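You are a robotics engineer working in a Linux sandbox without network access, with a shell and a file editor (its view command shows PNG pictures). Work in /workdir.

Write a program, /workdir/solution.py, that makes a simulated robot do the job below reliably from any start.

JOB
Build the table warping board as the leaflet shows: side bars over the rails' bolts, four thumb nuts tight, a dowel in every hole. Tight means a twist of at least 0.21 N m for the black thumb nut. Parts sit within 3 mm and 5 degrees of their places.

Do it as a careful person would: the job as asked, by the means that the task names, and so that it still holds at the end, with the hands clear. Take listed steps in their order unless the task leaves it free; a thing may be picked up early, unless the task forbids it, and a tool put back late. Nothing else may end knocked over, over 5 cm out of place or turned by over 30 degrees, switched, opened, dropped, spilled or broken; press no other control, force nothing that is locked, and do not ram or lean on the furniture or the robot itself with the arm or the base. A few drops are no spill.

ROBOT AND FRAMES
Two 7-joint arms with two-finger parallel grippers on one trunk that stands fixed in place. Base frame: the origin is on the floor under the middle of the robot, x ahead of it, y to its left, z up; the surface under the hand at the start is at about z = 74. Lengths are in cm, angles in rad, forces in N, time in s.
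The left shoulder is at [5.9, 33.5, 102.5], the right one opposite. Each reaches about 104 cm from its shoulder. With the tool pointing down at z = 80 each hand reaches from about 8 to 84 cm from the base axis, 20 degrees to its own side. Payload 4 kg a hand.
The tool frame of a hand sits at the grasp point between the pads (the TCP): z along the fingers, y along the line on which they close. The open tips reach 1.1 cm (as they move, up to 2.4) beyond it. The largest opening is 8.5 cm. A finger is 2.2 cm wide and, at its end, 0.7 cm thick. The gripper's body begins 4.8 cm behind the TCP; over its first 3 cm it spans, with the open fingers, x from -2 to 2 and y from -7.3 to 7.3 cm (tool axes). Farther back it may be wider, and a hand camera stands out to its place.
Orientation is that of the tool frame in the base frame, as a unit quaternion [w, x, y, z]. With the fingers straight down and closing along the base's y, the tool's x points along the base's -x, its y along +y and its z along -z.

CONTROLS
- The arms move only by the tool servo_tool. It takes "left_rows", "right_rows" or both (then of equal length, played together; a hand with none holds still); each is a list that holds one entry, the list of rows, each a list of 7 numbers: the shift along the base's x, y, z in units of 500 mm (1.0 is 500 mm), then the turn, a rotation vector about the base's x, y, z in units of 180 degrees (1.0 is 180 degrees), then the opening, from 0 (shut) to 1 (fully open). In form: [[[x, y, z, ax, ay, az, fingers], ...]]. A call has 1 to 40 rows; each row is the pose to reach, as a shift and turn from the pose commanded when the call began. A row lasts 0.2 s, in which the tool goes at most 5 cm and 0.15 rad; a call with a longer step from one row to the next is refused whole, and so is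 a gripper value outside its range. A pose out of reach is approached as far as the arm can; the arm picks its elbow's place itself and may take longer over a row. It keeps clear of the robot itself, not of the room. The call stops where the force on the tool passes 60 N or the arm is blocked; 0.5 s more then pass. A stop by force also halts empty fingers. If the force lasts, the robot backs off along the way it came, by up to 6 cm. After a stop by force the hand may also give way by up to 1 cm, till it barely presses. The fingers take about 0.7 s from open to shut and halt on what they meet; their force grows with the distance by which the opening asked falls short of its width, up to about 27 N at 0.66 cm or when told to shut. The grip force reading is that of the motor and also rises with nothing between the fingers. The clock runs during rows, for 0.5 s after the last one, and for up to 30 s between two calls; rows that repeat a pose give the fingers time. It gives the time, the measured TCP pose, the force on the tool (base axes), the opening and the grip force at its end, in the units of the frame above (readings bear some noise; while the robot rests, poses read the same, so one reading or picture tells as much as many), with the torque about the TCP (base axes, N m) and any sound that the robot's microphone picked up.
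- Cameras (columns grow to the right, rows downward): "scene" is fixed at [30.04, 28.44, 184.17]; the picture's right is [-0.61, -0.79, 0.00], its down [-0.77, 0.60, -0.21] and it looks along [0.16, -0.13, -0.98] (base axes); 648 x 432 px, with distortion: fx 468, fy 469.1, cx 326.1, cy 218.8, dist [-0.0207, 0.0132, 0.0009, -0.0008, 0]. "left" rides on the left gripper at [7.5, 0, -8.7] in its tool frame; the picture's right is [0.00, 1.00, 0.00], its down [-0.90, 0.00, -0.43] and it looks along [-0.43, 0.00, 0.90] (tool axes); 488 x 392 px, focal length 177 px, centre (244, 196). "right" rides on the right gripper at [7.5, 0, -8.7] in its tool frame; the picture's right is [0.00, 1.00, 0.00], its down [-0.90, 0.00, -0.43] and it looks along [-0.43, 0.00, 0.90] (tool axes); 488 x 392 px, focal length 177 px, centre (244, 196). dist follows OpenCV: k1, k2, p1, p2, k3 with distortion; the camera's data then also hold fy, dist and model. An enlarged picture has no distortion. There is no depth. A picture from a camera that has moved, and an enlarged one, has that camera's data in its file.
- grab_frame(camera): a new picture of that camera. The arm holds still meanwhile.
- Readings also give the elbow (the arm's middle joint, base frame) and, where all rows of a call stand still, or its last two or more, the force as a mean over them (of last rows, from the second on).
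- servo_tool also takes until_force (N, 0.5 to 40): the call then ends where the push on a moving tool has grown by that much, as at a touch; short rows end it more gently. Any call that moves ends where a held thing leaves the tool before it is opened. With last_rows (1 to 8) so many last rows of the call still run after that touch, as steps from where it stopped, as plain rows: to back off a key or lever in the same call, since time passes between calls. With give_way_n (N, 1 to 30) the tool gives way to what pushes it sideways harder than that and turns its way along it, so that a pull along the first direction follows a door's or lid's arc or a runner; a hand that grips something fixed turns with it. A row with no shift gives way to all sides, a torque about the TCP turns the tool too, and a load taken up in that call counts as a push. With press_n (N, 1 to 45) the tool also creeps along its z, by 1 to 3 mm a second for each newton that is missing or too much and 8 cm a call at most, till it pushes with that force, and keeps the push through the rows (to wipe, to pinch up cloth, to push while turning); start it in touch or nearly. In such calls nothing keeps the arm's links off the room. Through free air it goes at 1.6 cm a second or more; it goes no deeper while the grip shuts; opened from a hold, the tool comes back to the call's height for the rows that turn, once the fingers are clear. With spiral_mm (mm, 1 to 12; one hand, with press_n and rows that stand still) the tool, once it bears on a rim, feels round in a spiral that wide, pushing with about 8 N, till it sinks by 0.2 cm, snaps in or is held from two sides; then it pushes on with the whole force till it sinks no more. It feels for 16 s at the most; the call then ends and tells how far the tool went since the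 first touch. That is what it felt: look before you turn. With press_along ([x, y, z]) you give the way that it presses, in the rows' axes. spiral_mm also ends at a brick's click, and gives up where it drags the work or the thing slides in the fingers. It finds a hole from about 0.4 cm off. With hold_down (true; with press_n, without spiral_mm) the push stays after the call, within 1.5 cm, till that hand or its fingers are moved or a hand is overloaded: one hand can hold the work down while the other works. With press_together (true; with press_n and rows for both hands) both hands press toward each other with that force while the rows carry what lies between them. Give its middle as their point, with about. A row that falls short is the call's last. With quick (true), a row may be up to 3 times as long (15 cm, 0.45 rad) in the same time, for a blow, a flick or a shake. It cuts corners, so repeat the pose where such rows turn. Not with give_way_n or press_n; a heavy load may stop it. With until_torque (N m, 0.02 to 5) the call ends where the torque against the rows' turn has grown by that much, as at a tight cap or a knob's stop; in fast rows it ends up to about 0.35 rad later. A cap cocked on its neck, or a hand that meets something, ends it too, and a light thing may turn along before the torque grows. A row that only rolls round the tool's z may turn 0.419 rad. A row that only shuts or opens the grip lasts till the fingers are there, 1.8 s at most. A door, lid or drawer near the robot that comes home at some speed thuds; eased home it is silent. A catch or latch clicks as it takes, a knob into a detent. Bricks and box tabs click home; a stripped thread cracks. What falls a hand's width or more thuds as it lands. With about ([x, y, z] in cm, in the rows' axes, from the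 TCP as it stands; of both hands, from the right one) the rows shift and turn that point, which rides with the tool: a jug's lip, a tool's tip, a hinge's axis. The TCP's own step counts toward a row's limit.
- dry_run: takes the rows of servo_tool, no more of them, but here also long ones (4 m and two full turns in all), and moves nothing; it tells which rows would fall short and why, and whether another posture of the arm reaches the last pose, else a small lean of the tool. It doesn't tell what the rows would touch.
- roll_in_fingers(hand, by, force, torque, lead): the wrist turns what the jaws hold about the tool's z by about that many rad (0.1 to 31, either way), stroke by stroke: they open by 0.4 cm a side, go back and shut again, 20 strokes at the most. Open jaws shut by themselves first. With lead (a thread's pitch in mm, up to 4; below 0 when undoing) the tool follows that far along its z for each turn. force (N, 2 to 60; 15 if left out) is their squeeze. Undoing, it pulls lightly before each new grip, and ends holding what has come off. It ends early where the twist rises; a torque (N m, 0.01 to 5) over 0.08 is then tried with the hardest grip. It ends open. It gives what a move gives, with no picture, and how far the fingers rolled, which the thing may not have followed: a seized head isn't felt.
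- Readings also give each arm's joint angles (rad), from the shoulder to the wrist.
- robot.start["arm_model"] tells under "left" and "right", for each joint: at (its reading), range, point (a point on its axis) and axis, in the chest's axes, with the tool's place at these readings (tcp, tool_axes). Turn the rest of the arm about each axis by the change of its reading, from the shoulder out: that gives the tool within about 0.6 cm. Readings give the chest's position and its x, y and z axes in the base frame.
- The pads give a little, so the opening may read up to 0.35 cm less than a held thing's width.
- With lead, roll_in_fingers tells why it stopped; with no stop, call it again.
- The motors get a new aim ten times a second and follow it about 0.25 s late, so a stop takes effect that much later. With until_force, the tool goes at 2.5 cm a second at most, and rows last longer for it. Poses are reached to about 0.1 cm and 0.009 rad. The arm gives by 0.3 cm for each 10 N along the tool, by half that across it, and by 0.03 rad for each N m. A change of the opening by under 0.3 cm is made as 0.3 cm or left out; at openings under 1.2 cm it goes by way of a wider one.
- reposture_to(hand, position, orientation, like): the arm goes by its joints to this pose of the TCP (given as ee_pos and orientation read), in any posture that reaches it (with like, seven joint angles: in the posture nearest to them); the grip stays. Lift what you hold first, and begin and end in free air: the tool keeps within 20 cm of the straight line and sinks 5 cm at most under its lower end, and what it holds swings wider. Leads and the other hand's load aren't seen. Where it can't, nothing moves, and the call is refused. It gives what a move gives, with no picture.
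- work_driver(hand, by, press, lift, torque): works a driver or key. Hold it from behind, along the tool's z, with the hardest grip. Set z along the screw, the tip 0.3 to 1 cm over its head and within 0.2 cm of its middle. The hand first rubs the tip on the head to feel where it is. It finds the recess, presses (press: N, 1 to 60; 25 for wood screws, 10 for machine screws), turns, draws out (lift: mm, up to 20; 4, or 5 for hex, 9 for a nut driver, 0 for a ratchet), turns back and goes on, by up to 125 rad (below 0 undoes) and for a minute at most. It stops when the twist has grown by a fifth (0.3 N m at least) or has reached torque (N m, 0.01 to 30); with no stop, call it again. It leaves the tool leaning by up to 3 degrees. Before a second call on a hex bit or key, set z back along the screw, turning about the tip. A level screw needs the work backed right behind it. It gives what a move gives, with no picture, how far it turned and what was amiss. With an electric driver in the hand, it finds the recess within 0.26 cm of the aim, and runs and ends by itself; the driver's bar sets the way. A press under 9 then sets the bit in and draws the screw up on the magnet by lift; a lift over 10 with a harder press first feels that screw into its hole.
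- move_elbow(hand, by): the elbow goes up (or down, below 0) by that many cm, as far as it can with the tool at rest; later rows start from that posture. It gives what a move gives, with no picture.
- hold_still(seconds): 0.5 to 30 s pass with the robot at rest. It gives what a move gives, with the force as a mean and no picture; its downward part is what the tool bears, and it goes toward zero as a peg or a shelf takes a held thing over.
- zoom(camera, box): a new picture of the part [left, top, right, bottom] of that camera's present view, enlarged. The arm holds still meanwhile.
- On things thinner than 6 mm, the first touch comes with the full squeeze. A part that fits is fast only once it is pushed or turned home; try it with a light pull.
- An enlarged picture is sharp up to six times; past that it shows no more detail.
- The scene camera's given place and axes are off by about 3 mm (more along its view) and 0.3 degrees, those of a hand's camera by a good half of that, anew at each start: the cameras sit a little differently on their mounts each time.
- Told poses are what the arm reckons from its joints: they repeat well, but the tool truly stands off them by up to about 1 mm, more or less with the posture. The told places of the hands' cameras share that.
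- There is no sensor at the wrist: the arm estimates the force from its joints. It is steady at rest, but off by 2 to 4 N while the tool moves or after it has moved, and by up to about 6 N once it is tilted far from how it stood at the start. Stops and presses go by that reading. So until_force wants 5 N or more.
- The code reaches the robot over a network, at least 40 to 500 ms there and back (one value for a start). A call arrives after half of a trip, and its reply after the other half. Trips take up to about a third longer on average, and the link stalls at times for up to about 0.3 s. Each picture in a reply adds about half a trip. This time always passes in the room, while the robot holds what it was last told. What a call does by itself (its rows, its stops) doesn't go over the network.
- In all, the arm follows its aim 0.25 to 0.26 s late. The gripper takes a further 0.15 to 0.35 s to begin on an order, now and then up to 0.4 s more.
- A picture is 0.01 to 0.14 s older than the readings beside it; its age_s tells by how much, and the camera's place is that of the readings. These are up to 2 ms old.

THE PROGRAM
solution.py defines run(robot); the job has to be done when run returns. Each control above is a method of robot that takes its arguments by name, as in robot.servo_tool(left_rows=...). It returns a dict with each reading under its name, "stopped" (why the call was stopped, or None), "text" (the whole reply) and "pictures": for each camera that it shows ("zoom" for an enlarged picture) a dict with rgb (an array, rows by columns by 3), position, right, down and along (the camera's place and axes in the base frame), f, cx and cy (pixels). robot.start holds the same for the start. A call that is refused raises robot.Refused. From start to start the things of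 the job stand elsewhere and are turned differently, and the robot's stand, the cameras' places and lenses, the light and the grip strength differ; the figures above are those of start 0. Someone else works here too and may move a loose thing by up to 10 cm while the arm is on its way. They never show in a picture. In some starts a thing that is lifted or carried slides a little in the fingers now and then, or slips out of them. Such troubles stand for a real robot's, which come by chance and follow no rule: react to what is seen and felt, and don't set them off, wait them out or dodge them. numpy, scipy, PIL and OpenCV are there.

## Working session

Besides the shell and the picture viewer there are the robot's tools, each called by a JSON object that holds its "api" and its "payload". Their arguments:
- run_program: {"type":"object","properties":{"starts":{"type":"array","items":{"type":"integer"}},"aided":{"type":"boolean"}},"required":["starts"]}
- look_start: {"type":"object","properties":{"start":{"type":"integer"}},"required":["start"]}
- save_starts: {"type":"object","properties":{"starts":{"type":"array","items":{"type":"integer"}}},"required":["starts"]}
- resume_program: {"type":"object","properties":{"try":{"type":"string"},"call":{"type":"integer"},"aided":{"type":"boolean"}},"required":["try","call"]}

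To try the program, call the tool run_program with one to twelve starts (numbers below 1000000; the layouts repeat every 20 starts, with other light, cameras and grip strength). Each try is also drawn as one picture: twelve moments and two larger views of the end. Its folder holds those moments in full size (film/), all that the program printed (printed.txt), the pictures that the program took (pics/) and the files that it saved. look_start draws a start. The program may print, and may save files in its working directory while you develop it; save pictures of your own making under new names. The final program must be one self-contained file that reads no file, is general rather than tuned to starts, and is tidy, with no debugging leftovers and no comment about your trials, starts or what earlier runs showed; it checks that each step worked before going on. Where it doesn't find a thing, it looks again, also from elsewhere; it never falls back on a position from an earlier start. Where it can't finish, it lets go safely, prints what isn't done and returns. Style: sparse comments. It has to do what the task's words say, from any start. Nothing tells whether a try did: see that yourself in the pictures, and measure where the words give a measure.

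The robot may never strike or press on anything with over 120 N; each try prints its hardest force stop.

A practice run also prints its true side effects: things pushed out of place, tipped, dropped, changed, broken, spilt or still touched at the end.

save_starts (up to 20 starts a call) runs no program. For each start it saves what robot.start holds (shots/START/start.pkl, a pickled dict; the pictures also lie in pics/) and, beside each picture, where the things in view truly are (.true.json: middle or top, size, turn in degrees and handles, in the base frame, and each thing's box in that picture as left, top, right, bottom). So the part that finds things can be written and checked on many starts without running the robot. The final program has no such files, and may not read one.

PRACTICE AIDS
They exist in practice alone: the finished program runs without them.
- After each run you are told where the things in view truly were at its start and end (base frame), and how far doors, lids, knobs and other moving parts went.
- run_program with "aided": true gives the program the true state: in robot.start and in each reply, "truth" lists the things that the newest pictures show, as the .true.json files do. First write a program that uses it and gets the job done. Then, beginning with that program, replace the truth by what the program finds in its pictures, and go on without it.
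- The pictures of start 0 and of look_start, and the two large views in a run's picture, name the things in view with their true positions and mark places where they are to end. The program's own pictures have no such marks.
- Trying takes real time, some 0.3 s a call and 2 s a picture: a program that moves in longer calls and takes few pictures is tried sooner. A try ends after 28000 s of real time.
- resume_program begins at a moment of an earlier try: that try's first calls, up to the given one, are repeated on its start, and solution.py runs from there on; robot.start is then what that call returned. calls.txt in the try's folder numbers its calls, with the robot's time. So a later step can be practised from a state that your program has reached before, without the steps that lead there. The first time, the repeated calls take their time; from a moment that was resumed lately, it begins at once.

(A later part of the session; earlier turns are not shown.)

```bash
cd /workdir && cat src/j_dowels.py
```

```text
DOWEL_GAP, STEEPEST_HAND = 2.8, 0.97
HOLE_TO_TOP = (DOWEL_LENGTH - HOLE_DEPTH) * UP
HOLES = [(name, k) for name in ("head", "foot", "left", "right") for k in range(len(SHAPES[name].holes))]


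def holding_upright(held, foot, yaw):
    """The tool pose that stands a dowel, given by its ends in the tool's frame, on a point."""
    axis = normalised(held[1] - held[0])
    angles = yaw, np.arcsin(axis[0]), np.arctan2(axis[1], -axis[2])
    return np.r_[foot - tool_axes(angles) @ held[0], angles]


def tips_of(pose):
    return pose[:3] + tip_depth(2 * DOWEL_RADIUS) * tool_axes(pose[3:])[:, 2]


def hole_near(view, point):
    """The place of an open hole near a point, and the share of its rim that shows."""
    return fit_circle(view, np.log(np.maximum(wood_light(blurred(view.rgb, 1.0)), 0) + 6), point, HOLE_RADIUS, 1.5)


class DowelWork:
    """Takes the dowels from the rack to the holes, and stands up those that fall."""

    def __init__(self, bench):
        self.bench, self.beams = bench, bench.beams
        self.filled, self.hole = set(), HOLES[0]
        self.missed, self.tried = np.zeros((0, 3)), []
        self.skins = {opening: hand_skin(opening) for opening in (DOWEL_GAP, 1.9, 0)}

    def fill_all(self):
        self.bench.attempt(self.bench.follow_frame, self.bench.let_go, 3)
        self.bench.find_rack()
        for self.hole in HOLES:
            self.bench.attempt(self.fill, self.recover, 12)
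        self.bench.attempt(self.check, self.recover, 12)

    def hole_point(self, hole):
        return self.beams[hole[0]](SHAPES[hole[0]].holes[hole[1]])

    def note(self, filled):
        self.filled = filled
        tops = [self.hole_point(hole) + HOLE_TO_TOP for hole in filled]
        self.bench.standing = np.reshape(tops, (-1, 3))

    def fill(self):
        if self.hole not in self.filled:
            point = self.hole_point(self.hole)
            arm, held, yaw = self.take(point)
            point = self.insert(arm, held, point, yaw)
            if not stands_at([arm.look([point, point + HOLE_TO_TOP], 2.0)], point + HOLE_TO_TOP):
                raise Trouble("the dowel does not stand in its hole")
            self.note(self.filled | {self.hole})

    def check(self):
        """Looks over all the holes; one that has lost its dowel is filled on the next try."""
        self.fill()
        for name in SHAPES:
            points = {hole: self.hole_point(hole) for hole in HOLES if hole[0] == name}
            views = self.bench.around(np.mean(list(points.values()), 0) + 4 * UP, 20, 11)
            for hole, point in points.items():
                if not stands_at(views, point + HOLE_TO_TOP) and max(hole_near(view, point)[1] for view in views) > 0.8:
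                    self.hole = hole
                    self.note(self.filled - {hole})
                    raise Trouble("a hole has lost its dowel")

    def recover(self):
        """Takes stock of the frame and the rack, and stands up a dowel that is in neither."""
        bench = self.bench
        place = min(bench.arms, key=lambda arm: arm.pos[2]).pos
        bench.let_go()
        bench.follow_frame()
        self.note(self.filled)
        point = self.hole_point(self.hole)
        if self.hole not in self.filled and stands_at(bench.around(point + 4 * UP, 20, 8), point + HOLE_TO_TOP):
            self.note(self.filled | {self.hole})
        bench.scan_rack(bench.rack_body.mean(0))
        if self.lacking():
            centre = at_height(bench.middle.pos, TABLE + DOWEL_LENGTH)
            views = bench.around(centre, 19, 14)
            tops = spot_standing_dowels(views, centre, 14)
            tops = [top for top in tops[bench.over_frame(tops, -4.5)] if stands_at(views, top)]
            bench.rack = np.vstack([bench.rack, *tops])
        if self.lacking():
            if (ends := self.find_fallen(place)) is not None:
                self.stand_up(ends)
            elif not len(bench.rack):
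                bench.find_rack()

    def doubts(self):
        """How often each of the standing dowels has not been there at a close look."""
        return np.sum(cdist(self.bench.rack, self.missed) < 0.7, 1)

    def lacking(self):
        return len(self.filled) + np.sum(self.doubts() < 2) < DOWEL_COUNT

    def standing_pose(self, arm, held, foot, other=None):
        """A pose clear of all else with the dowel upright on a point, to go with another pose; or None."""
        if abs(holding_upright(held, foot, 0)[4]) > STEEPEST_HAND:
            return None
        obstacles = self.bench.obstacles()
        obstacles = obstacles[apart(obstacles, foot) > 1.5]
        for turn in sorted(np.linspace(-2.2, 2.2, 23), key=abs):
            pose = holding_upright(held, foot, arm.easy_yaw(foot) + turn)
            if (arm.can_work(pose, pose[2] + 6) and (other is None or arm.can_turn(other, pose))
                    and clearance(self.skins[DOWEL_GAP], tips_of(pose), pose[3:], obstacles) > 0.4 + abs(pose[4])):
                return pose
        return None

    def take(self, point):
        """Draws the nearest standing dowel that can be brought to a hole; gives arm, hold and a yaw for the hole."""
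        bench = self.bench
        tops = bench.rack[np.argsort(apart(bench.rack, point) + 100 * (self.doubts() // 2))]
        for pitch, arm in itertools.product((0, 0.15, -0.15, 0.3, -0.3, 0.45, 0.6), bench.arms[::-1]):
            held = DOWEL_ENDS @ tool_axes((0, pitch, 0)) + 0.9 * UP
            end = self.standing_pose(arm, held, point - HOLE_DEPTH * UP)
            for top in tops if end is not None else ():
                start = self.standing_pose(arm, held, top - DOWEL_LENGTH * UP, end)
                if start is not None:
                    log("DOWEL", arm.side, top, np.degrees(start[3:5]), np.degrees(end[3]))
                    return arm, self.draw(arm, top, start), end[3]
        raise Trouble("no dowel can be brought to a hole")

    def draw(self, arm, top, grasp):
        bench = self.bench
        arm.go(grasp + [0, 0, 5.5, 0, 0, 0], CLEAR_HEIGHT, opening=DOWEL_GAP)
        found = fit_top(arm.look(upright(top), 2.5), top)
        if found is None:
            self.missed = np.vstack([self.missed, top])
            raise Trouble("the dowel is not where it was")
        grasp[:3] += found - top
        arm.go(grasp + [0, 0, 3.6, 0, 0, 0], speed=8)
        if arm.lower(grasp[2], speed=2.5, force=8) > 0.4:
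            raise Trouble("something is in the way at a dowel")
        held = self.grip(arm, upright(found, DOWEL_LENGTH))
        bench.rack = bench.rack[apart(bench.rack, top) > 1.5]
        arm.rise(HOLE_DEPTH + 1.0, speed=5)
        return held

    def grip(self, arm, ends):
        arm.grip(0)
        arm.check_hold(2 * DOWEL_RADIUS, "dowel")
        return arm.hand.inverse()(ends) * [1, 0, 1]

    def see(self, arm, held):
        """Where the dowel now sits in the fingers."""
        ends, shown = fit_held_dowel(arm.look(arm.hand(held), 2.5), arm.hand(held))
        log("in hand", *(arm.hand.inverse()(ends) - held), round(shown, 2))
        if shown < 0.55:
            raise Trouble("the dowel cannot be made out in the fingers")
        return arm.hand.inverse()(ends)

    def carry(self, arm, held, end):
        self.bench.carry(arm, np.linspace(*held, 8) + [[[0.5, 0, 0]], [[-0.5, 0, 0]]], detours(arm.aim, end))

    def insert(self, arm, held, point, yaw):
        """Carries the dowel to a hole and pushes it home; gives the place of the hole."""
        def above(gap, aside=0.0):
            return holding_upright(held, point + gap * UP + aside, yaw)

        inward = normalised(self.bench.middle(THICK * UP) - point)
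        for count in range(4):
            # The dowel shows best against the bare table inside the frame.
            poses = [above(0, distance * inward) for distance in (7, 5, 3, 0)]
            self.carry(arm, held, max(poses, key=arm.at_ease))
            held = self.see(arm, held)
            self.carry(arm, held, above(1.5, unit(yaw)))
            arm.go(above(1.5, unit(yaw)), speed=8)
            seen, share = hole_near(arm.look(point, 3.0), point)
            log("hole", seen - point, share)
            if share < 0.4:
                raise Trouble("the hole is not where it was")
            point = seen
            arm.settle(above(0.4), [held[0]], 0.05, speed=8)
            home = above(-HOLE_DEPTH)[2]
            arm.lower(home - 0.8, speed=2.0)
            log("dowel down", arm.pos[2] - home)
            if arm.pos[2] > home + 1.0 and count:
                arm.move(press_n=8, spiral_mm=4, press_along=[0, 0, -1], rest=2)
                log("spiral", arm.pos[2] - home)
            if arm.pos[2] < home + 1.0:
                arm.lower(home - 0.8, speed=1.5, force=12)
                log("pushed", arm.pos[2] - home)
                arm.grip(DOWEL_GAP)
                arm.rise(5.5)
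                return point
            arm.rise(1.5, speed=4)
        raise Trouble("the dowel does not go into its hole")

    def find_fallen(self, near):
        """The ends of a dowel that lies or leans somewhere, or None."""
        for place in (near, *(LOOKOUTS[np.argsort(apart(LOOKOUTS, near))] + [6, 0])):
            centre = at_height(place, TABLE + 1)
            for guess in spot_fallen_dowels(self.bench.around(centre, 29, 19), centre, 19)[:2]:
                ends = self.examine(guess, 0.4)[0]
                if ends is not None:
                    return ends
        return None

    def examine(self, guess, shift):
        """The ends of a fallen dowel from close by (None if it is not there), and all that is around it."""
        views = self.bench.around(guess.mean(0), 16.5, 9)
        ends, shown = fit_dowel(views, guess, shift, 0.05)
        log("fallen", *ends, shown)
        grid = plane_grid(at_height(ends.mean(0), TABLE + BOARD), 8.5, 0.4)
        raised = ~np.any([bare_table(view, grid, 1.5) for view in views], 0)
        raised &= apart(grid[:, :, None], np.linspace(*ends, 30)).min(-1) > DOWEL_RADIUS + 0.3
        around = np.vstack([self.bench.obstacles(), cylinders(grid[raised], 0.2)])
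        return ends if shown.prod() > 0.35 and abs(ends[1, 2] - ends[0, 2]) < 10.5 else None, around

    def grasps(self, ends, around):
        """Ways to take a dowel that lies or leans, best first: arm, opening, pose and its ends in the hand."""
        options = []
        for far, near in (ends, ends[::-1]):
            axis = normalised(near - far)
            yaw = np.arctan2(axis[1], axis[0])
            under = np.cross(unit(yaw + PI / 2), axis)
            for pitch, offset, depth, opening in itertools.product(
                    (0.9, 0.78, 0.65, 0.5, 0.3, 0), (1.3, 2.3, 4.5, 7), (0.9, 0.48), (DOWEL_GAP, 1.9)):
                axes = tool_axes((yaw, pitch, 0))
                tips = near - offset * axis + depth * under + 1.1 * axes[:, 0]
                if tips[2] - 1.1 * axes[2, 0] < TABLE - 0.1 or -offset * axis @ axes[:, 2] > 4.5:
                    continue
                gap = min(clearance(self.skins[opening], tips, (yaw, pitch, 0), around, -0.1),
                          clearance(self.skins[0], tips, (yaw, pitch, 0), self.bench.dowels()))
                for arm in self.bench.arms if gap > 0.1 else ():
                    pose = np.r_[tips - tip_depth(2 * DOWEL_RADIUS) * axes[:, 2], arm.yaw_near(tips, yaw), pitch, 0]
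                    if arm.can_work(pose, CLEAR_HEIGHT):
                        worth = (4 * min(gap, 0.5) + depth + 0.5 * opening - 0.1 * offset - abs(pitch - 0.75)
                                 - 5 * arm.effort(pose) - 2 * sum(np.abs(pose - bad).max() < 0.6 for bad in self.tried))
                        options.append((worth, arm, opening, pose, (np.array([far, near]) - pose[:3]) @ axes))
        return [option[1:] for option in sorted(options, key=lambda option: -option[0])]

    def to_stand(self, options):
        """The first of these grasps with which the dowel can be stood inside the frame, and that pose; or None."""
        places = self.bench.middle([[0, 0, 0], [5, 0, 0], [-5, 0, 0], [0, 3, 0], [0, -3, 0]])
        places = places[cdist(places[:, :2], self.bench.dowels()[:, :2]).min(1, initial=9) > 4]
        for option, place in itertools.product(options, places):
            arm, _, start, held = option
            pose = self.standing_pose(arm, held, at_height(place, TABLE), start)
            if pose is not None:
                return option, pose
        return None

    def to_lie(self, options):
        """A grasp and a pose that lay the dowel inside the frame so that it can be stood up from there; or None."""
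        obstacles = self.bench.obstacles()
        for along, turn in itertools.product((0, -5, 5), (0, 0.5, -0.5, 1.0, -1.0, PI / 2)):
            ends = self.bench.middle([along, 0, DOWEL_RADIUS] + np.outer([-0.5, 0.5], DOWEL_LENGTH * unit(turn)))
            if self.to_stand(self.grasps(ends, obstacles)):
                for option, (far, near) in itertools.product(options, (ends, ends[::-1])):
                    arm, opening, start, held = option
                    axis = held[1] - held[0]
                    angles = arm.yaw_near(near, np.arctan2(*(near - far)[1::-1])), np.arctan2(-axis[2], -axis[0]), 0
                    pose = np.r_[far - tool_axes(angles) @ held[0], angles]
                    if (abs(angles[1]) < STEEPEST_HAND and arm.can_work(pose, CLEAR_HEIGHT)
                            and arm.can_turn(start, pose)
                            and clearance(self.skins[opening], tips_of(pose), angles, obstacles) > 0.5):
                        return option, pose
        return None

    def stand_up(self, ends):
        """Stands a fallen dowel on the table inside the frame; it is first moved where that takes more room."""
        for _ in range(8):
            ends, around = self.examine(ends, 0.8)
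            if ends is None:
                raise Trouble("the fallen dowel has moved")
            options = self.grasps(ends, around)
            standing = self.to_stand(options)
            plan = standing or options and self.to_lie(options)
            if not plan:
                ends = self.drag(ends, around)
                continue
            option, pose = plan
            log("to stand" if standing else "to lie", option[0].side, *option[1:3], pose)
            arm, held = option[0], self.pick_up(*option)
            self.carry(arm, held, pose)
            arm.go(pose + [0, 0, 1.2, 0, 0, 0], speed=5)
            arm.lower(pose[2] - 0.8, speed=1.0)
            log("set down", arm.pos[2] - pose[2])
            ends = arm.hand(held)
            arm.grip(DOWEL_GAP + 0.6 * bool(standing))
            arm.rise(5, speed=5)
            if standing:
                self.bench.rack = np.vstack([self.bench.rack, at_height(ends[0], TABLE + DOWEL_LENGTH)])
                return
        raise Trouble("the fallen dowel cannot be got at")

    def pick_up(self, arm, opening, pose, held):
        self.tried.append(pose)
        ends = Pose(pose[:3], tool_axes(pose[3:]))(held)
        arm.go(pose + [0, 0, 2.5, 0, 0, 0], CLEAR_HEIGHT, opening=opening, speed=12)
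        found, shown = fit_dowel([arm.look(ends, 2.0)], ends, (0.1, 0.3, 0.1), (0.03, 0.005), arm.axes[:, 1])
        log("lies", *(found - ends), shown)
        if shown[0] > 0.35:
            pose = pose + np.r_[(found - ends)[1] @ arm.axes[:, 1] * arm.axes[:, 1], 0, 0, 0]
        arm.go(pose + [0, 0, 1.5, 0, 0, 0], speed=5)
        if arm.lower(pose[2] - 0.1, speed=1.2) > 0.55:
            raise Trouble("something is in the way at the fallen dowel")
        held = self.grip(arm, ends)
        arm.rise(1.5, speed=4)
        return held

    def drag(self, ends, around):
        """Rolls or slides a dowel toward more room; gives its new ends."""
        axis = normalised((ends[1] - ends[0]) * [1, 1, 0])
        side, spine, options = np.cross(UP, axis), np.linspace(*ends, 12), []
        moves = [(sign * side, lead, 2 * (1.0 - lead), 0.5) for sign in (-1, 1) for lead in (0, 0.35, 0.7)]
        moves += [(sign * axis, 0, stroke, 1.0) for sign in (-1, 1) for stroke in (4, 8, 12)]
        for move, spot, flip, arm in itertools.product(moves, (6, 3, 8), (-1, 1), self.bench.arms):
            way, lead, stroke, share = move
            tips = spine[spot] + lead * way + DOWEL_RADIUS * UP
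            angles = arm.yaw_near(tips, np.arctan2(*(flip * side)[1::-1])), 0, 0
            pose = np.r_[tips + tip_depth(0) * UP, angles]
            room = room_at(spine + share * stroke * way, around, 0.3)
            if room.min() > 0.35 and arm.can_work(pose, CLEAR_HEIGHT) and all(
                    clearance(self.skins[0], tips + k * stroke * way, angles, around) > 0.05 for k in (0, 0.5, 1)):
                worth = min(np.sort(room)[-3], 2.6) - 0.02 * stroke - 0.01 * abs(spot - 6) - 0.3 * arm.effort(pose)
                options.append((worth, arm, pose, stroke * way, share))
        if not options:
            raise Trouble("the fallen dowel cannot be got at")
        _, arm, pose, stroke, share = max(options, key=lambda option: option[0])
        log("drag", arm.side, pose, stroke)
        self.bench.drag(arm, pose, stroke)
        return ends + share * stroke
```

```bash
cd /workdir && cat src/a_core.py
```

```text
"""Builds the table warping board: rails, side bars, thumb nuts, dowels. Lengths in cm, angles in rad."""
import functools
import itertools
from collections import namedtuple

import cv2
import numpy as np
from scipy import ndimage
from scipy.optimize import least_squares
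from scipy.spatial.distance import cdist
from scipy.spatial.transform import Rotation

PI = np.pi
UP = np.array([0.0, 0.0, 1.0])
FULL_OPENING = 8.5
UPPER_ARM, FOREARM, WRIST_LENGTH = 42.1, 31.4, 31.0
PARKING = {"left": (32, 60, 108), "right": (34, -45, 108)}
EASY_POSTURE = [0.0, 0.2, 0.0, 1.6, 0.0, 1.3, 0.0]
CAMERA_PLACE = np.array([7.5, 0.0, -8.8])
CAMERA_AXES = Rotation.from_euler("y", -0.4445).as_matrix() @ np.array([[0, -1, 0], [1, 0, 0], [0, 0, 1.0]])


class Trouble(Exception):
    """A step did not work out as it should."""


def wrap(angle, period=2 * PI):
    return (angle + period / 2) % period - period / 2


def unit(angle):
    return np.array([np.cos(angle), np.sin(angle), 0.0])


def normalised(vectors):
    return vectors / np.maximum(np.linalg.norm(vectors, axis=-1, keepdims=True), 1e-9)


def about_z(angle):
    return Rotation.from_euler("z", angle).as_matrix()


def at_height(point, z):
    return np.array([point[0], point[1], z], float)


def tool_axes(angles):
    """Axes of a tool that points down at angles (yaw, pitch, roll) = 0."""
    return Rotation.from_euler("ZYX", angles).as_matrix() @ np.diag([-1.0, 1.0, -1.0])


def tool_angles(axes, near_yaw):
    yaw, pitch, roll = Rotation.from_matrix(axes @ np.diag([-1.0, 1.0, -1.0])).as_euler("ZYX")
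    return np.array([near_yaw + wrap(yaw - near_yaw), pitch, roll])


def circle(count):
    return np.array([unit(angle) for angle in np.linspace(0, 2 * PI, count, endpoint=False)])


def plane_grid(centre, half, step):
    """Points of a level patch; rows run along x and columns along y."""
    half = np.broadcast_to(half, 2)
    x, y = np.meshgrid(*(np.arange(-h, h + 1e-6, step) for h in half), indexing="ij")
    return np.stack([x, y, 0 * x], -1) + centre


def apart(a, b):
    """Level distance."""
    return np.linalg.norm(np.asarray(a)[..., :2] - np.asarray(b)[..., :2], axis=-1)


def tip_depth(opening):
    """How far the fingertips reach beyond the TCP."""
    return np.interp(opening, [2.0, 3.4, 4.6, 6.0, 8.5], [2.41, 2.3, 2.16, 1.9, 1.07])


def facing(point, distance, angles, ahead=1.5):
    """The tool pose that has the point that far beyond the TCP and a little toward the camera."""
    return np.r_[point - tool_axes(angles) @ [ahead, 0, distance], angles]


def unclipped(rgb):
    """Restores the red of brightly lit wood where the picture cuts it off."""
    red, green, blue = np.moveaxis(np.asarray(rgb, np.float32), -1, 0)
    lost = np.maximum(green * ((green + 4) / (blue + 4)) ** 0.75 - red, 0)
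    return np.dstack([red + np.clip((red - 246) / 6, 0, 1) * lost, green, blue])


class Pose:
    def __init__(self, pos, axes):
        self.pos, self.axes = np.array(pos, float), np.array(axes, float)

    @classmethod
    def flat(cls, pos, yaw):
        return cls(pos, about_z(yaw))

    def __call__(self, points):
        return self.pos + np.asarray(points, float) @ self.axes.T

    def __mul__(self, other):
        return Pose(self(other.pos), self.axes @ other.axes)

    def inverse(self):
        return Pose(-self.pos @ self.axes, self.axes.T)

    def nudged(self, change):
        return self * Pose(change[:3], Rotation.from_rotvec(change[3:]).as_matrix())

    @property
    def yaw(self):
        return np.arctan2(self.axes[1, 0], self.axes[0, 0])

    @property
    def tilt(self):
        return np.arccos(min(abs(self.axes[2, 2]), 1.0))


class View:
    """A picture of a hand camera with the tool pose that it was taken from."""

    def __init__(self, picture, tcp, mount):
        self.rgb = unclipped(picture["rgb"])
        self.f = picture["f"]
        self.centre = np.array([picture["cx"], picture["cy"]])
        left, _, right = np.linalg.svd(np.stack([picture[k] for k in ("right", "down", "along")], 1))
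        self.tool = left @ right @ CAMERA_AXES.T
        self.tcp = np.array(tcp, float)
        self.set_mount(mount)

    def set_mount(self, mount):
        self.origin = self.tcp + self.tool @ (CAMERA_PLACE + mount[:3])
        self.axes = self.tool @ Rotation.from_rotvec(mount[3:]).as_matrix() @ CAMERA_AXES

    def project(self, points):
        local = (np.asarray(points, float) - self.origin) @ self.axes
        return self.centre + self.f * local[..., :2] / np.maximum(local[..., 2:], 1e-3)

    def rays(self, pixels):
        flat = (np.asarray(pixels, float) - self.centre) / self.f
        return np.concatenate([flat, np.ones_like(flat[..., :1])], -1) @ self.axes.T

    def on_plane(self, pixels, z):
        rays = self.rays(pixels)
        return self.origin + rays * ((z - self.origin[2]) / rays[..., 2])[..., None]

    def sample(self, points, image=None):
        """Colours where the points fall in the picture; NaN outside it."""
        pixels = (self.project(points) - 0.5).astype(np.float32)
        image = self.rgb if image is None else image
        return cv2.remap(image, pixels[..., 0], pixels[..., 1], cv2.INTER_LINEAR, borderValue=(np.nan,) * 4)

    def in_front(self, points):
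        """Whether the points lie in the part of the picture that the gripper leaves free."""
        local = (points - self.origin) @ self.axes
        return local[..., 1] < 0.13 * local[..., 2]

    def patch(self, z, step, half=45):
        """A level grid over what the picture shows."""
        width, height = self.rgb.shape[1::-1]
        return plane_grid(self.on_plane([width / 2, height / 3], z), min(half * 200 / self.f + 4, half), step)


class Arm:
    def __init__(self, robot, side):
        self.robot, self.side = robot, side
        model = robot.start["arm_model"][side]
        self.shoulder = np.array(robot.start["chest position"]) + np.array(model["point"][1])
        self.partner, self.calibrated = None, False
        self.roll_sign = -np.sign(np.dot(model["axis"][6], model["tool_axes"][2]))
        self.lens = robot.start["pictures"].get(side) or robot.grab_frame(camera=side)["pictures"][side]
        self.mount = np.zeros(6)
        self.read(robot.start, anew=True)
        self.opening = min(self.width, FULL_OPENING)
        self.adopt()

    def read(self, reply, anew=False):
        self.pos = np.array(reply[self.side + "_ee_pos"], float)
        w, x, y, z = reply[self.side + "_orientation"]
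        self.axes = Rotation.from_quat([x, y, z, w]).as_matrix()
        self.width = reply[self.side + "_gripper_width"]
        self.joints = np.array(reply[self.side + "_joint angles"], float)
        near_yaw = self.easy_yaw(self.pos) + self.roll_sign * self.joints[6] if anew else self.angles[0]
        self.angles = tool_angles(self.axes, near_yaw)
        self.reply = reply

    def adopt(self, share=1.0):
        """Draws the reckoned command toward the measured pose."""
        if share == 1.0:
            self.aim = np.r_[self.pos, self.angles]
        else:
            self.aim = self.aim + share * (np.r_[self.pos, self.angles] - self.aim)

    def easy_yaw(self, point):
        """The yaw at which the last joint is in the middle of its range."""
        return PI + np.arctan2(point[1] - self.shoulder[1], point[0] - self.shoulder[0])

    def yaw_near(self, point, yaw, period=2 * PI):
        easy = self.easy_yaw(point)
        return easy + wrap(yaw - easy, period)

    def reach_margin(self, point, angles=(0, 0, 0)):
        wrist = np.asarray(point, float) - WRIST_LENGTH * tool_axes(angles)[:, 2]
        span = np.linalg.norm(wrist - self.shoulder, axis=-1)
        return np.minimum(span - 24.5, 72.0 - span)

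    def at_ease(self, pose):
        """Whether a pose is in reach with the elbow up, and the wrist bent down and off its stops."""
        axes = tool_axes(pose[3:])
        way = pose[:3] - WRIST_LENGTH * axes[:, 2] - self.shoulder
        span = np.linalg.norm(way)
        if not 24.8 < span < 71.7:
            return False
        dip = np.arccos((span ** 2 + FOREARM ** 2 - UPPER_ARM ** 2) / (2 * FOREARM * span)) - np.arcsin(way[2] / span)
        along, _, over = Rotation.from_euler("ZY", [np.arctan2(way[1], way[0]), dip]).as_matrix().T @ axes
        return over[2] < -0.2 and along[2] > -0.32 and abs(np.arctan2(along[1], along[0])) < 2.6

    def can_work(self, pose, height):
        """Whether the arm can come down to a pose from that height, clear of the trunk and of its partner."""
        wrist = pose[:3] - WRIST_LENGTH * tool_axes(pose[3:])[:, 2]
        return (abs(pose[3] - self.easy_yaw(pose)) < 2.3 and wrist[0] > 15
                and apart(wrist, PARKING[self.partner.side]) > 15
                and self.at_ease(pose) and self.at_ease(np.r_[pose[:2], height, pose[3:]]))

    def can_turn(self, start, end):
        """Whether the wrist stays at ease between two tilted poses."""
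        return max(abs(start[4]), abs(end[4])) < 0.35 or all(map(self.at_ease, np.linspace(start, end, 7)[1:-1]))

    def effort(self, pose):
        """Small where the wrist is at ease and the hand on its own side."""
        return 0.03 * abs(pose[3] - self.easy_yaw(pose)) + 0.005 * abs(pose[1] - self.shoulder[1])

    def pose_for(self, goal, held, near_yaw=None):
        """The pose that brings a held thing to its goal."""
        hand = goal * held.inverse()
        return np.r_[hand.pos, tool_angles(hand.axes, self.aim[3] if near_yaw is None else near_yaw)]

    def pose(self, pos=None, yaw=None, pitch=None, roll=None):
        pose = self.aim.copy()
        if pos is not None:
            pose[:3] = pos
        if yaw is not None:
            pose[3:] = yaw, 0.0, 0.0
        if pitch is not None:
            pose[4] = pitch
        if roll is not None:
            pose[5] = roll
        return pose

    def play(self, poses, **options):
        """One servo call through the poses, one a row."""
        start = tool_axes(self.aim[3:])
        rows = [[*((pose[:3] - self.aim[:3]) / 50),
                 *(Rotation.from_matrix(tool_axes(pose[3:]) @ start.T).as_rotvec() / PI),
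                 self.opening / FULL_OPENING] for pose in poses]
        reply = self.robot.servo_tool(**{self.side + "_rows": [np.array(rows).tolist()]}, **options)
        self.read(reply)
        self.aim = np.array(poses[-1], float)
        miss = np.r_[self.pos, self.angles] - self.aim
        arrived = not reply["stopped"] and np.linalg.norm(miss[:3]) < 0.6 and np.abs(miss[3:]).max() < 0.06
        self.adopt(0.15 if arrived and "press_n" not in options else 1.0)
        return arrived

    def follow(self, waypoints, speed=18.0, opening=None, rest=0, **options):
        """Straight legs through the waypoints; tells whether the last one was reached."""
        if opening is not None:
            self.opening = float(np.clip(opening, 0, FULL_OPENING))
        poses, last = [], self.aim
        for target in waypoints:
            step = target - last
            count = max(np.linalg.norm(step[:3]) / (0.2 * speed), np.abs(step[3:]).sum() / 0.14, 1)
            count = int(np.ceil(count - 1e-6))
            poses += [last + step * (k + 1) / count for k in range(count)]
            last = target
        poses += [last] * rest
        while poses:
            count = 1
            while (count < min(40, len(poses)) and np.abs(poses[count][:3] - self.aim[:3]).max() < 48
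                   and np.abs(poses[count][3:] - self.aim[3:]).sum() < 3.0):
                count += 1
            if not self.play(poses[:count], **options):
                return False
            poses = poses[count:]
        return True

    def move(self, pos=None, yaw=None, pitch=None, roll=None, **options):
        return self.follow([self.pose(pos, yaw, pitch, roll)], **options)

    def settle(self, target, points=((0, 0, 0),), tolerance=0.04, **options):
        """Comes at a pose afresh until friction leaves these points of the tool's frame close to their places."""
        self.go(target, **options)
        wanted = Pose(target[:3], tool_axes(target[3:]))(points)
        for count in range(8):
            if apart(self.hand(points), wanted).max() < tolerance * (1 + count / 6):
                break
            aim = self.aim + 0.3 * (target - np.r_[self.pos, self.angles])
            self.play([aim + [0.2, 0.2, 0.4, 0.03, 0, 0]] * 2 + [aim])
        log("settled", count, apart(self.hand(points), wanted).max().round(3))

    def route(self, target, height):
        """Up to the height, across and down."""
        start, end = self.aim.copy(), target.copy()
        start[2], end[2] = max(start[2], height), max(end[2], height)
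        legs = zip((self.aim, start, end), (start, end, target))
        return [b for a, b in legs if np.abs(b - a).max() > 1e-6] or [target]

    def unwind(self):
        """Takes the joints back to an easy posture, high over the table."""
        place = np.array([40, self.shoulder[1], 112])
        for _ in range(4):
            relief = -0.1 * self.roll_sign * self.joints[6]
            yaw = self.aim[3] + self.easy_yaw(place) - self.easy_yaw(self.pos) + 4 * relief
            if self.follow(self.route(self.pose(place, yaw), 96)):
                break
            self.follow([self.aim + [0, 0, 0.5, relief, 0, 0]])
        self.read(self.robot.reposture_to(hand=self.side, position=place.tolist(), orientation=[0, 1, 0, 0],
                                          like=EASY_POSTURE), anew=True)
        self.adopt()
        log("unwound", self.joints)

    def fly(self, target, height, **options):
        """Goes to a pose by way of a height; where its joints have wound up, the arm first takes them back."""
        shoulder, wrist, bend = np.abs(self.joints[[0, 2]]).max(), abs(self.joints[4]), self.joints[5]
        if height and not self.holds and (shoulder > 1.9 or wrist > 1.6 or bend < 0.15):
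            self.unwind()
        arrived = self.follow(self.route(target, height), **options)
        if height and not arrived and not self.reply["stopped"] and self.at_ease(target):
            self.unwind()
            arrived = self.follow(self.route(target, height), **options)
        return arrived

    def park(self):
        place = PARKING[self.side]
        if np.linalg.norm(self.pos - place) > 6:
            self.fly(self.pose(place, PI), 100)
        if np.linalg.norm(self.pos - place) > 10:
            raise Trouble(f"the {self.side} arm cannot get out of the way")

    def travel(self, target, height, **options):
        """Only one arm works at a time."""
        self.partner.park()
        return self.fly(target, height, **options)

    def grip(self, opening):
        self.move(opening=opening)

    @property
    def hand(self):
        return Pose(self.pos, self.axes)

    @property
    def holds(self):
        return self.width > self.opening + 0.5

    def go(self, target, height=0.0, **options):
        if not self.travel(target, height, **options):
            raise Trouble(f"the {self.side} hand fell short ({self.reply['stopped'] or 'out of reach'})")

    def lower(self, place, speed=1.5, force=6):
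        """Goes down to a place or height unless a touch stops it twice in one spot; gives the height that is left."""
        place = at_height(self.aim, place) if np.isscalar(place) else place
        for _ in range(4):
            before = self.pos[2]
            if self.move(place, speed=speed, until_force=force) or before - self.pos[2] < 0.12:
                break
        return self.pos[2] - place[2]

    def rise(self, by, **options):
        return self.move(self.aim[:3] + by * UP, **{"speed": 8, **options})

    def check_hold(self, width, name):
        if abs(self.width - width) > 0.4 or "left the tool" in (self.reply.get("stopped") or ""):
            raise Trouble(f"the {name} is not in the fingers")

    def viewpoint(self, point, distance, yaw=None, ahead=1.5):
        """The most upright pose within reach that has the point in plain view, that far beyond the TCP."""
        yaw = self.easy_yaw(point) if yaw is None else yaw
        poses = [facing(point, distance, (yaw, pitch, 0), ahead) for pitch in (0, 0.15, -0.15, 0.3, -0.3, 0.45, 0.6)]
        return max(poses, key=lambda pose: min(self.reach_margin(pose[:3], pose[3:]), 0.5))

    def look(self, points=None, margin=0.0):
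        """A picture, enlarged around the points where they are given."""
        if points is None:
            return View(self.robot.grab_frame(camera=self.side)["pictures"][self.side], self.pos, self.mount)
        points = (np.reshape(points, (-1, 1, 3)) + margin * circle(8)).reshape(-1, 3)
        local = (self.hand.inverse()(points) - CAMERA_PLACE) @ CAMERA_AXES
        pixels = [self.lens["cx"], self.lens["cy"]] + self.lens["f"] * local[:, :2] / np.maximum(local[:, 2:], 1.0)
        half = np.array(self.lens["rgb"].shape[1::-1]) / 2
        low, high = np.clip(pixels.min(0), 0, 2 * half), np.clip(pixels.max(0), 0, 2 * half)
        size = half * np.clip(np.max((high - low) / (2 * half)), 1 / 6, 0.99)
        middle = np.clip((low + high) / 2, size, 2 * half - size)
        reply = self.robot.zoom(camera=self.side, box=np.r_[middle - size, middle + size].tolist())
        return View(reply["pictures"]["zoom"], self.pos, self.mount)
```

```bash
cd /workdir && cat src/a_image.py src/g_bench.py
```

```text
def blurred(image, sigma):
    return cv2.GaussianBlur(image, (0, 0), sigma)


def brightness(rgb):
    return np.log(rgb.mean(-1) + 6)


def redness(rgb):
    return np.log((rgb[..., 0] + 4) / (rgb[..., 1] + 4))


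def greenness(rgb):
    """High on the table, near zero on grey things, whatever the colour cast."""
    return np.log((rgb[..., 1] + 4) ** 2 / ((rgb[..., 0] + 4) * (rgb[..., 2] + 4)))


def wood_light(rgb):
    """Highest on the upper faces of the rails and bars."""
    return rgb[..., 0] - 0.6 * rgb[..., 1]


def tint(rgb):
    """Colour as brightness and two hues, scaled so that 1 is a clear difference."""
    return np.stack([brightness(rgb) / 0.25, redness(rgb) / 0.14, greenness(rgb) / 0.22], -1)


def pick_pixels(image, pixels):
    pixels = (pixels - 0.5).astype(np.float32)
    return cv2.remap(image, pixels[..., 0], pixels[..., 1], cv2.INTER_LINEAR, borderMode=cv2.BORDER_REPLICATE)


def meeting_point(views, points):
    """Where the lines of sight through these points, one for each view, come closest."""
    rays = [normalised(point - view.origin) for view, point in zip(views, points)]
    across = [1.0001 * np.eye(3) - np.outer(ray, ray) for ray in rays]
    return np.linalg.solve(sum(across), sum(part @ point for part, point in zip(across, points)))


def outline(view, skin, pitch):
    """Points on the outline of a convex body and their outward directions in the picture."""
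    pixels = view.project(skin)
    hull = cv2.convexHull(pixels.astype(np.float32), returnPoints=False).ravel()
    points, normals = [], []
    for a, b in zip(hull, np.roll(hull, -1)):
        count = int(np.linalg.norm(skin[b] - skin[a]) / pitch) + 1
        points += [skin[a] + (k + 0.5) / count * (skin[b] - skin[a]) for k in range(count)]
        side = pixels[b] - pixels[a]
        normals += [np.array([side[1], -side[0]]) / (np.linalg.norm(side) + 1e-9)] * count
    return np.array(points), np.array(normals)


def mean_under(image, mask):
    return cv2.filter2D(image.astype(np.float32), -1, (mask / mask.sum()).astype(np.float32))


def ring_mean(image, inner, outer):
    size = int(np.ceil(outer))
    distance = np.hypot(*np.mgrid[-size:size + 1, -size:size + 1])
    return mean_under(image, (distance >= inner) & (distance <= outer))


def shifted_round(image, radius, count):
    """For each cell, the values on a circle around it."""
    return np.stack([np.roll(image, np.round(radius * way[:2]).astype(int), (0, 1)) for way in circle(count)])


def peaks(image, threshold, spacing):
    cells = np.argwhere((image == ndimage.maximum_filter(image, spacing)) & (image > threshold))
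    return tuple(cells[np.argsort(-image[tuple(cells.T)])].T)


def summit(values, offsets):
    """Where each row of values peaks, and whether that is a true peak."""
    best = 1 + values[:, 1:-1].argmax(1)
    before, top, after = (values[np.arange(len(best)), best + k] for k in (-1, 0, 1))
    shift = np.clip(0.5 * (before - after) / np.minimum(before - 2 * top + after, -1e-6), -0.5, 0.5)
    return offsets[best] + shift * (offsets[1] - offsets[0]), top >= np.maximum(before, after)


def slopes(profiles, offsets, blur):
    sigma = max(blur / (offsets[1] - offsets[0]), 1)
    return ndimage.gaussian_filter1d(np.nan_to_num(profiles), sigma, 1, order=1, mode="nearest")


def steepest(profiles, offsets, blur):
    """Where each profile rises most steeply, and whether that can be trusted."""
    found, good = summit(slopes(profiles, offsets, blur), offsets)
    return found, good & np.isfinite(profiles).all(1)


def soften(errors):
    """Keeps stray edge points from pulling a fit."""
    return np.sign(errors) * np.sqrt(np.log1p(errors ** 2))


def fit_circle(view, image, centre, radius, search):
    """The level circle near the centre where the image rises going outward, and the share of it that shows."""
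    pixel = np.linalg.norm(view.origin - centre) / view.f
    around = circle(40)
    spots = plane_grid(centre, search, 0.06).reshape(-1, 1, 3)
    inner, outer = (view.sample(spots + (radius + gap) * around, image) for gap in (-0.1, 0.1))
    rise = np.nan_to_num(outer - inner)
    centre = spots[np.argmax(np.clip(rise, None, np.percentile(rise, 97)).mean(1)), 0]
    for reach in (0.16, 0.1):
        offsets = np.linspace(-1, 1, 31) * (reach + pixel)
        profiles = view.sample(centre + around[:, None] * (radius + offsets)[:, None], image)
        found, good = steepest(profiles, offsets, 1.2 * pixel)
        good &= profiles[:, -6:].mean(1) - profiles[:, :6].mean(1) > 0.08
        ways = np.c_[around[:, :2], np.ones(40)][good]
        fit = least_squares(lambda v: np.r_[soften((ways @ v - found[good]) / 0.03), v / [1, 1, 0.02]], np.zeros(3))
        centre = centre + [*fit.x[:2], 0]
    return centre, np.sum(np.abs(ways @ fit.x - found[good]) < 0.03 + 0.5 * pixel) / 40


def edge_agreement(view, pixels, normals):
    """Near 1 where the colour changes along the normals, however faintly; near 0 where there is no edge."""
    colours = tint(blurred(view.rgb, 1.2)).astype(np.float32) * np.float32([1, 0.5, 0.5])
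    down, right = (pick_pixels(slope, pixels) for slope in np.gradient(colours, axis=(0, 1)))
    across = np.sum((right * normals[..., :1] + down * normals[..., 1:]) ** 2, -1)
    total = np.sum(right ** 2 + down ** 2, -1)
    return (2 * across - total) / (total + 0.03 ** 2)


def colour_steps(colours, pixels, normals, offsets):
    """How sharply the colour changes along the normals."""
    profiles = pick_pixels(colours, pixels[:, None] + offsets[:, None] * normals[:, None])
    return np.linalg.norm(slopes(profiles, offsets, 1.3), axis=-1) / (offsets[1] - offsets[0])


def fit_body(views, edges, start, freedom, reaches, change=(0,) * 6):
    """Refines a pose by the colour steps along edges(view, pose); freedom is the expected size of its errors.

    Each of several views may be a little off. Also gives the least share of the edges that a view bears out."""
    freedom = np.r_[freedom, np.full(2 * len(views), 0.04 if len(views) > 1 else 0.0005)]
    pose, change = start.nudged(change), np.r_[change, np.zeros(2 * len(views))]
    colours = [tint(blurred(view.rgb, 0.8)) for view in views]
    for reach in reaches:
        seen = []
        for view, image, shift in zip(views, colours, change[6:].reshape(-1, 2)):
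            points, normals = edges(view, pose)
            scale = view.f / np.linalg.norm(view.origin - points.mean(0))
            pixels = view.project(points) + scale * shift
            offsets = np.linspace(-1, 1, 41) * (reach * scale + 1.5)
            steps = colour_steps(image, pixels, normals, offsets)
            found, good = summit(steps, offsets)
            good &= steps.max(1) > 0.08
            seen.append((view, pose.inverse()(points), normals, pixels + found[:, None] * normals, scale, good))

        def errors(values):
            trial, shifts = start.nudged(values[:6]), values[6:].reshape(-1, 2)
            return [np.sum(((view.project(trial(points)) - pixels) / scale + shift) * normals, 1)[good]
                    for (view, points, normals, pixels, scale, good), shift in zip(seen, shifts)]

        change = least_squares(lambda v: np.r_[soften(np.concatenate(errors(v)) / (0.3 * reach)), v / freedom],
                               change, x_scale=freedom, max_nfev=25).x
        pose = start.nudged(change[:6])
    return pose, min(np.sum(np.abs(error) < 0.06) / len(entry[1]) for entry, error in zip(seen, errors(change)))


CLEAR_HEIGHT = 90.5
LOOKOUTS = np.array([(44, 45), (44, 15), (44, -20), (58, 45), (58, 15), (58, -20), (32, 15), (34, -16), (34, 50),
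                     (44, 68), (44, -42)], float)
RACK_TOP = TABLE + RACK_FOOT + DOWEL_LENGTH


class Bench:
    """The two arms and what is known of the things on the table."""

    def __init__(self, robot):
        self.robot = robot
        self.arms = self.left, self.right = Arm(robot, "left"), Arm(robot, "right")
        self.left.partner, self.right.partner = self.right, self.left
        self.beams = {}
        self.rack, self.rack_body = np.zeros((0, 3)), np.zeros((0, 3))
        self.standing, self.nuts, self.backdrop = np.zeros((0, 3)), np.zeros((0, 4)), np.zeros((0, 4))

    def attempt(self, step, recover, tries):
        """Runs a step until it goes through; a fit that has nothing to go by (ValueError) is a setback too."""
        for count in range(tries):
            try:
                if count:
                    recover()
                return step()
            except (Trouble, ValueError, self.robot.Refused) as setback:
                log("TROUBLE", setback, *([] if isinstance(setback, Trouble) else [__import__("traceback").format_exc()]))
                if count == tries - 1:
                    raise
                print(f"Trying again: {setback}.")

    @property
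    def middle(self):
        return self.beams["head"] * MIDDLE

    def over_frame(self, points, margin=0.0):
        return np.all(np.abs(self.middle.inverse()(points))[:, :2] < np.add([18, 14], margin), 1)

    def nearest_arm(self, point):
        return max(self.arms, key=lambda arm: min(arm.reach_margin(point), 6) + 2 * arm.calibrated
                   - 0.01 * apart(arm.pos, point))

    def lookout(self, place):
        """Takes a hand high over a place, or as near to that as it gets."""
        arm = self.left if place[1] > 0 else self.right
        arm.travel(arm.pose(at_height(place, 108), PI), 100, opening=FULL_OPENING)
        return arm

    def lookouts(self, near):
        """Takes a hand to one lookout after the other, the nearest first."""
        for place in LOOKOUTS[np.argsort(apart(LOOKOUTS, near))]:
            yield self.lookout(place)

    def let_go(self):
        """Sets down whatever the hands hold and takes them up."""
        for arm in self.arms:
            if arm.holds:
                arm.move(rest=5)
            if arm.holds:
                arm.lower(TABLE + 2.7, speed=2.5)
                arm.grip(arm.width + 1.2)
            if arm.pos[2] < CLEAR_HEIGHT:
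                arm.rise(CLEAR_HEIGHT - arm.aim[2])

    def carry(self, arm, load, routes, skip=None):
        """Takes the load (points in the tool's frame) by the lowest of the routes, so that it could not fall far."""
        width, obstacles = arm.width, self.obstacles(skip)
        body = np.vstack([np.reshape(load, (-1, 3)), hand_skin(width) + tip_depth(width) * UP])
        for again in (False, True):
            if again:
                arm.unwind()
            poses = min((low_route([arm.aim, *route], body, obstacles) for route in routes),
                        key=lambda poses: np.sum(poses[:, 2] - poses[:, 2].min() + 4)
                        + 100 * sum(not arm.at_ease(pose) for pose in poses))
            log("carry", len(poses), poses[:, 2].round(1).tolist())
            arrived = arm.follow(poses[:1], speed=5)
            arm.check_hold(width, "load")
            arrived = arrived and arm.follow(poses[1:], speed=12)
            arm.check_hold(width, "load")
            if arrived:
                return
            if arm.reply["stopped"] or skip:
                break
        raise Trouble("a load could not be brought along its way")

    def drag(self, arm, pose, stroke):
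        """Sets the shut fingertips on top of a thing and draws it along."""
        arm.go(pose + [0, 0, 1.2, 0, 0, 0], CLEAR_HEIGHT, opening=0, speed=12)
        arm.lower(pose[2] - 1.0, speed=1.0)
        arm.rise(-0.2)
        arm.move(arm.aim[:3] + stroke, speed=2, until_force=20)
        arm.rise(3, speed=4)

    def pick_out(self, name, views):
        """The best match for a beam in the pictures that is not one of the other beams."""
        shape = SHAPES[name]
        taken = [pose(SHAPES[other].spine()) for other, pose in self.beams.items() if other != name]
        found = [result for view in views for result in find_beams(view, shape, TABLE + BOARD / 2)]
        for score, pose in sorted(found, key=lambda result: -result[0]):
            spine = pose(shape.spine())[:, None]
            if score > 0.7 and all(np.median(apart(spine, other).min(1)) > 2 for other in taken):
                return pose
        return None

    def measure(self, arm, name, pose):
        """A beam's exact pose from close above, or None if it is not there."""
        shape = SHAPES[name]
        arm.go(arm.viewpoint(pose(THICK * UP), 16, arm.yaw_near(pose.pos, pose.yaw + PI / 2, PI)), CLEAR_HEIGHT)
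        view = arm.look(pose(shape.corners), 2.0)
        covered = shape is not BAR and any(
            apart(bar(BAR.spine())[:, None], pose(shape.spine()[[0, -1]])).min() < 1.5
            for other, bar in self.beams.items() if other in BAR_PLACES)
        return fit_beam(view, shape, pose, covered)

    def locate(self, name):
        """Looks for a beam where it was last seen, then all around."""
        last = self.beams.get(name)
        pose = last and self.measure(self.left, name, last)
        lookouts = self.lookouts(last.pos if last else LOOKOUTS[0])
        while pose is None:
            arm = next(lookouts, None)
            if arm is None:
                raise Trouble(f"the {SHAPES[name].name} is nowhere to be seen")
            guess = self.pick_out(name, [arm.look()])
            pose = guess and self.measure(self.left, name, guess)
        log("located", name, pose.pos.round(3).tolist(), np.degrees(pose.yaw).round(2), round(pose.tilt, 3))
        self.beams[name] = pose
        return pose

    def view_frame(self, arm, margin=1.5):
        middle = self.middle
        yaw = arm.yaw_near(middle.pos, middle.yaw + PI / 2, PI)
        arm.go(arm.viewpoint(middle(THICK * UP), 27, yaw, 3.5), CLEAR_HEIGHT, opening=FULL_OPENING)
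        return arm.look(middle([[x, y, THICK] for x in (-18, 18) for y in (-14, 14)]), margin)

    def measure_frame(self, view, bars):
        """Measures the rails and these bars against each other in one picture; tells whether all were there."""
        names, poses, found = ("head", "foot", *bars), {}, True
        for name in names:
            shape, pose = SHAPES[name], self.beams[name]
            pose = best_near(view, shape, Pose.flat(at_height(pose.pos, TABLE), pose.yaw))
            poses[name], inliers = fit_edges(view, shape, pose, LEVEL, shape.uppermost if bars else None)
            found &= borne_out(shape, inliers) and abs(poses[name].pos[2] - TABLE) < 0.45
        if found:
            level = np.mean([poses[name].pos[2] for name in bars or names])
            for name, pose in poses.items():
                self.beams[name] = fit_edges(view, SHAPES[name], Pose.flat(at_height(pose.pos, level), pose.yaw),
                                             ON_TABLE, SHAPES[name].uppermost, (0.15, 0.1))[0]
        log("frame", found, self.beams["head"].pos.round(2).tolist(), np.degrees(self.beams["head"].yaw).round(2), *[(name, (self.beams["head"].inverse() * self.beams[name]).pos[:2].round(2).tolist(), float(np.degrees(wrap(self.beams[name].yaw - self.beams["head"].yaw, PI / 2)).round(2))) for name in names[1:]])
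        return found

    def follow_frame(self):
        """Finds the joined frame anew, close to where it was or else farther off; gives the picture."""
        arm, searches = self.nearest_arm(self.middle(30 * UP)), ((12.0, 0.8), (3.0, 0.3), (0.6, 0.15))
        for margin, first in ((1.5, 1), (13, 0)):
            view, pose = self.view_frame(arm, margin), self.middle
            for reach, step in searches[first:]:
                pose = best_near(view, FRAME, pose, reach, step)
            pose, inliers = fit_edges(view, FRAME, pose, reaches=(0.3, 0.2))
            log("follow", first, pose.pos, np.degrees(pose.yaw).round(2), inliers[FRAME.groups < 0].mean())
            if inliers[FRAME.groups < 0].mean() > 0.65 and abs(pose.pos[2] - TABLE) < 0.45:
                change = pose * self.middle.inverse()
                self.beams.update({name: change * beam for name, beam in self.beams.items()})
                return view
        raise Trouble("the frame is not where it was")

    def foot_errors(self):
        """How far the foot rail's bolts are off their places, along and across the head rail."""
        bolts = [[16, 0, 0], [-16, 0, 0]]
        return np.abs((self.beams["head"].inverse() * self.beams["foot"])(bolts) - FOOT_PLACE(bolts)).max(0)[:2]

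    def survey(self):
        """Gets a first idea of where everything is; gives the pictures."""
        views = [View(arm.lens, arm.pos, arm.mount) for arm in self.arms]
        views += [self.lookout(place).look() for place in LOOKOUTS[2::-1]]
        for name in SHAPES:
            pose = self.pick_out(name, views[3:])
            if pose is not None:
                self.beams[name] = pose
        return views

    def around(self, point, distance, half):
        """Pictures of a place from three sides."""
        arm, views = self.nearest_arm(point + distance * UP), []
        pose = arm.viewpoint(point, distance)
        for shift in ((0, 0, 0), (-8, 7, 0), (-8, -7, 0)):
            arm.travel(pose + np.r_[tool_axes((pose[3], 0, 0)) @ shift, 0, 0, 0], CLEAR_HEIGHT, opening=FULL_OPENING)
            views.append(arm.look(point, half))
        return views

    def scan_rack(self, centre):
        """Notes the dowels that stand around a place, apart from those in the frame."""
        for _ in range(5):
            centre = at_height(centre, RACK_TOP)
            tops = spot_standing_dowels(self.around(centre, 19, 14), centre, 16)
            if self.beams.get("foot") and len(self.standing):
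                tops = tops[~self.over_frame(tops)]
            self.rack = tops[apart(tops, np.median(tops, 0)) < 15] if len(tops) else tops
            log("rack", len(self.rack), self.rack[:, :2].round(1).tolist())
            if not 0 < len(self.rack) < DOWEL_COUNT - len(self.standing) or apart(self.rack.mean(0), centre) < 1:
                break
            centre = self.rack.mean(0)
        for a, b in itertools.combinations_with_replacement(self.rack, 2):
            if apart(a, b) < 7 and apart(self.rack_body, (a + b) / 2).min(initial=9) > 1:
                self.rack_body = np.vstack([self.rack_body, at_height((a + b) / 2, TABLE + 2.6)])

    def find_rack(self):
        """Looks for the rack where it was last seen, then all around."""
        last = self.rack_body.mean(0) if len(self.rack_body) else LOOKOUTS[2]
        for place in (last, *LOOKOUTS[np.argsort(apart(LOOKOUTS, last))]):
            self.scan_rack(place)
            if len(self.rack):
                return
        raise Trouble("no dowel is to be seen")

    def note_nut(self, top, score=2.0):
        """Keeps the place of what may be a loose nut and how much it looks like one."""
        self.nuts = np.vstack([self.nuts[apart(self.nuts, top) > 2], np.r_[top, score]])

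    def spot_nuts(self, arm):
        """Notes what looks like a nut in enlarged pictures from where the hand is."""
        tall = self.backdrop[self.backdrop[:, 3] > TABLE + 6]
        for ahead, aside in itertools.product((11, -5), (-9, 9)):
            view = arm.look(at_height(arm.pos + [ahead, aside, 0], TABLE), 12)
            for top, score in zip(*spot_nuts(view, TABLE + 1.8)):
                known = self.nuts[apart(self.nuts, top) <= 2, 3].max(initial=0.7)
                if score > known and top[0] > 20 and apart(tall, top).min(initial=9) > 1.5:
                    log("nut?", top, score)
                    self.note_nut(top, score)

    def obstacles(self, skip=None):
        """Everything known as upright cylinders."""
        parts = [self.dowels(), self.backdrop, cylinders(self.rack_body, 2.7),
                 cylinders(self.nuts[self.nuts[:, 3] > 0.85, :3] + 0.2 * UP, NUT_RADIUS + 0.2)]
        for name, pose in self.beams.items():
            if name != skip:
                parts.append(cylinders(pose(SHAPES[name].spine()), 2.1))
                if name not in BAR_PLACES:
                    parts.append(cylinders(pose([[x, 0, THICK + NUT_HEIGHT] for x in (-16, 16)]), NUT_RADIUS))
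        return np.vstack(parts)

    def dowels(self):
        return cylinders(np.vstack([self.rack, self.standing]), DOWEL_RADIUS + 0.05)
```

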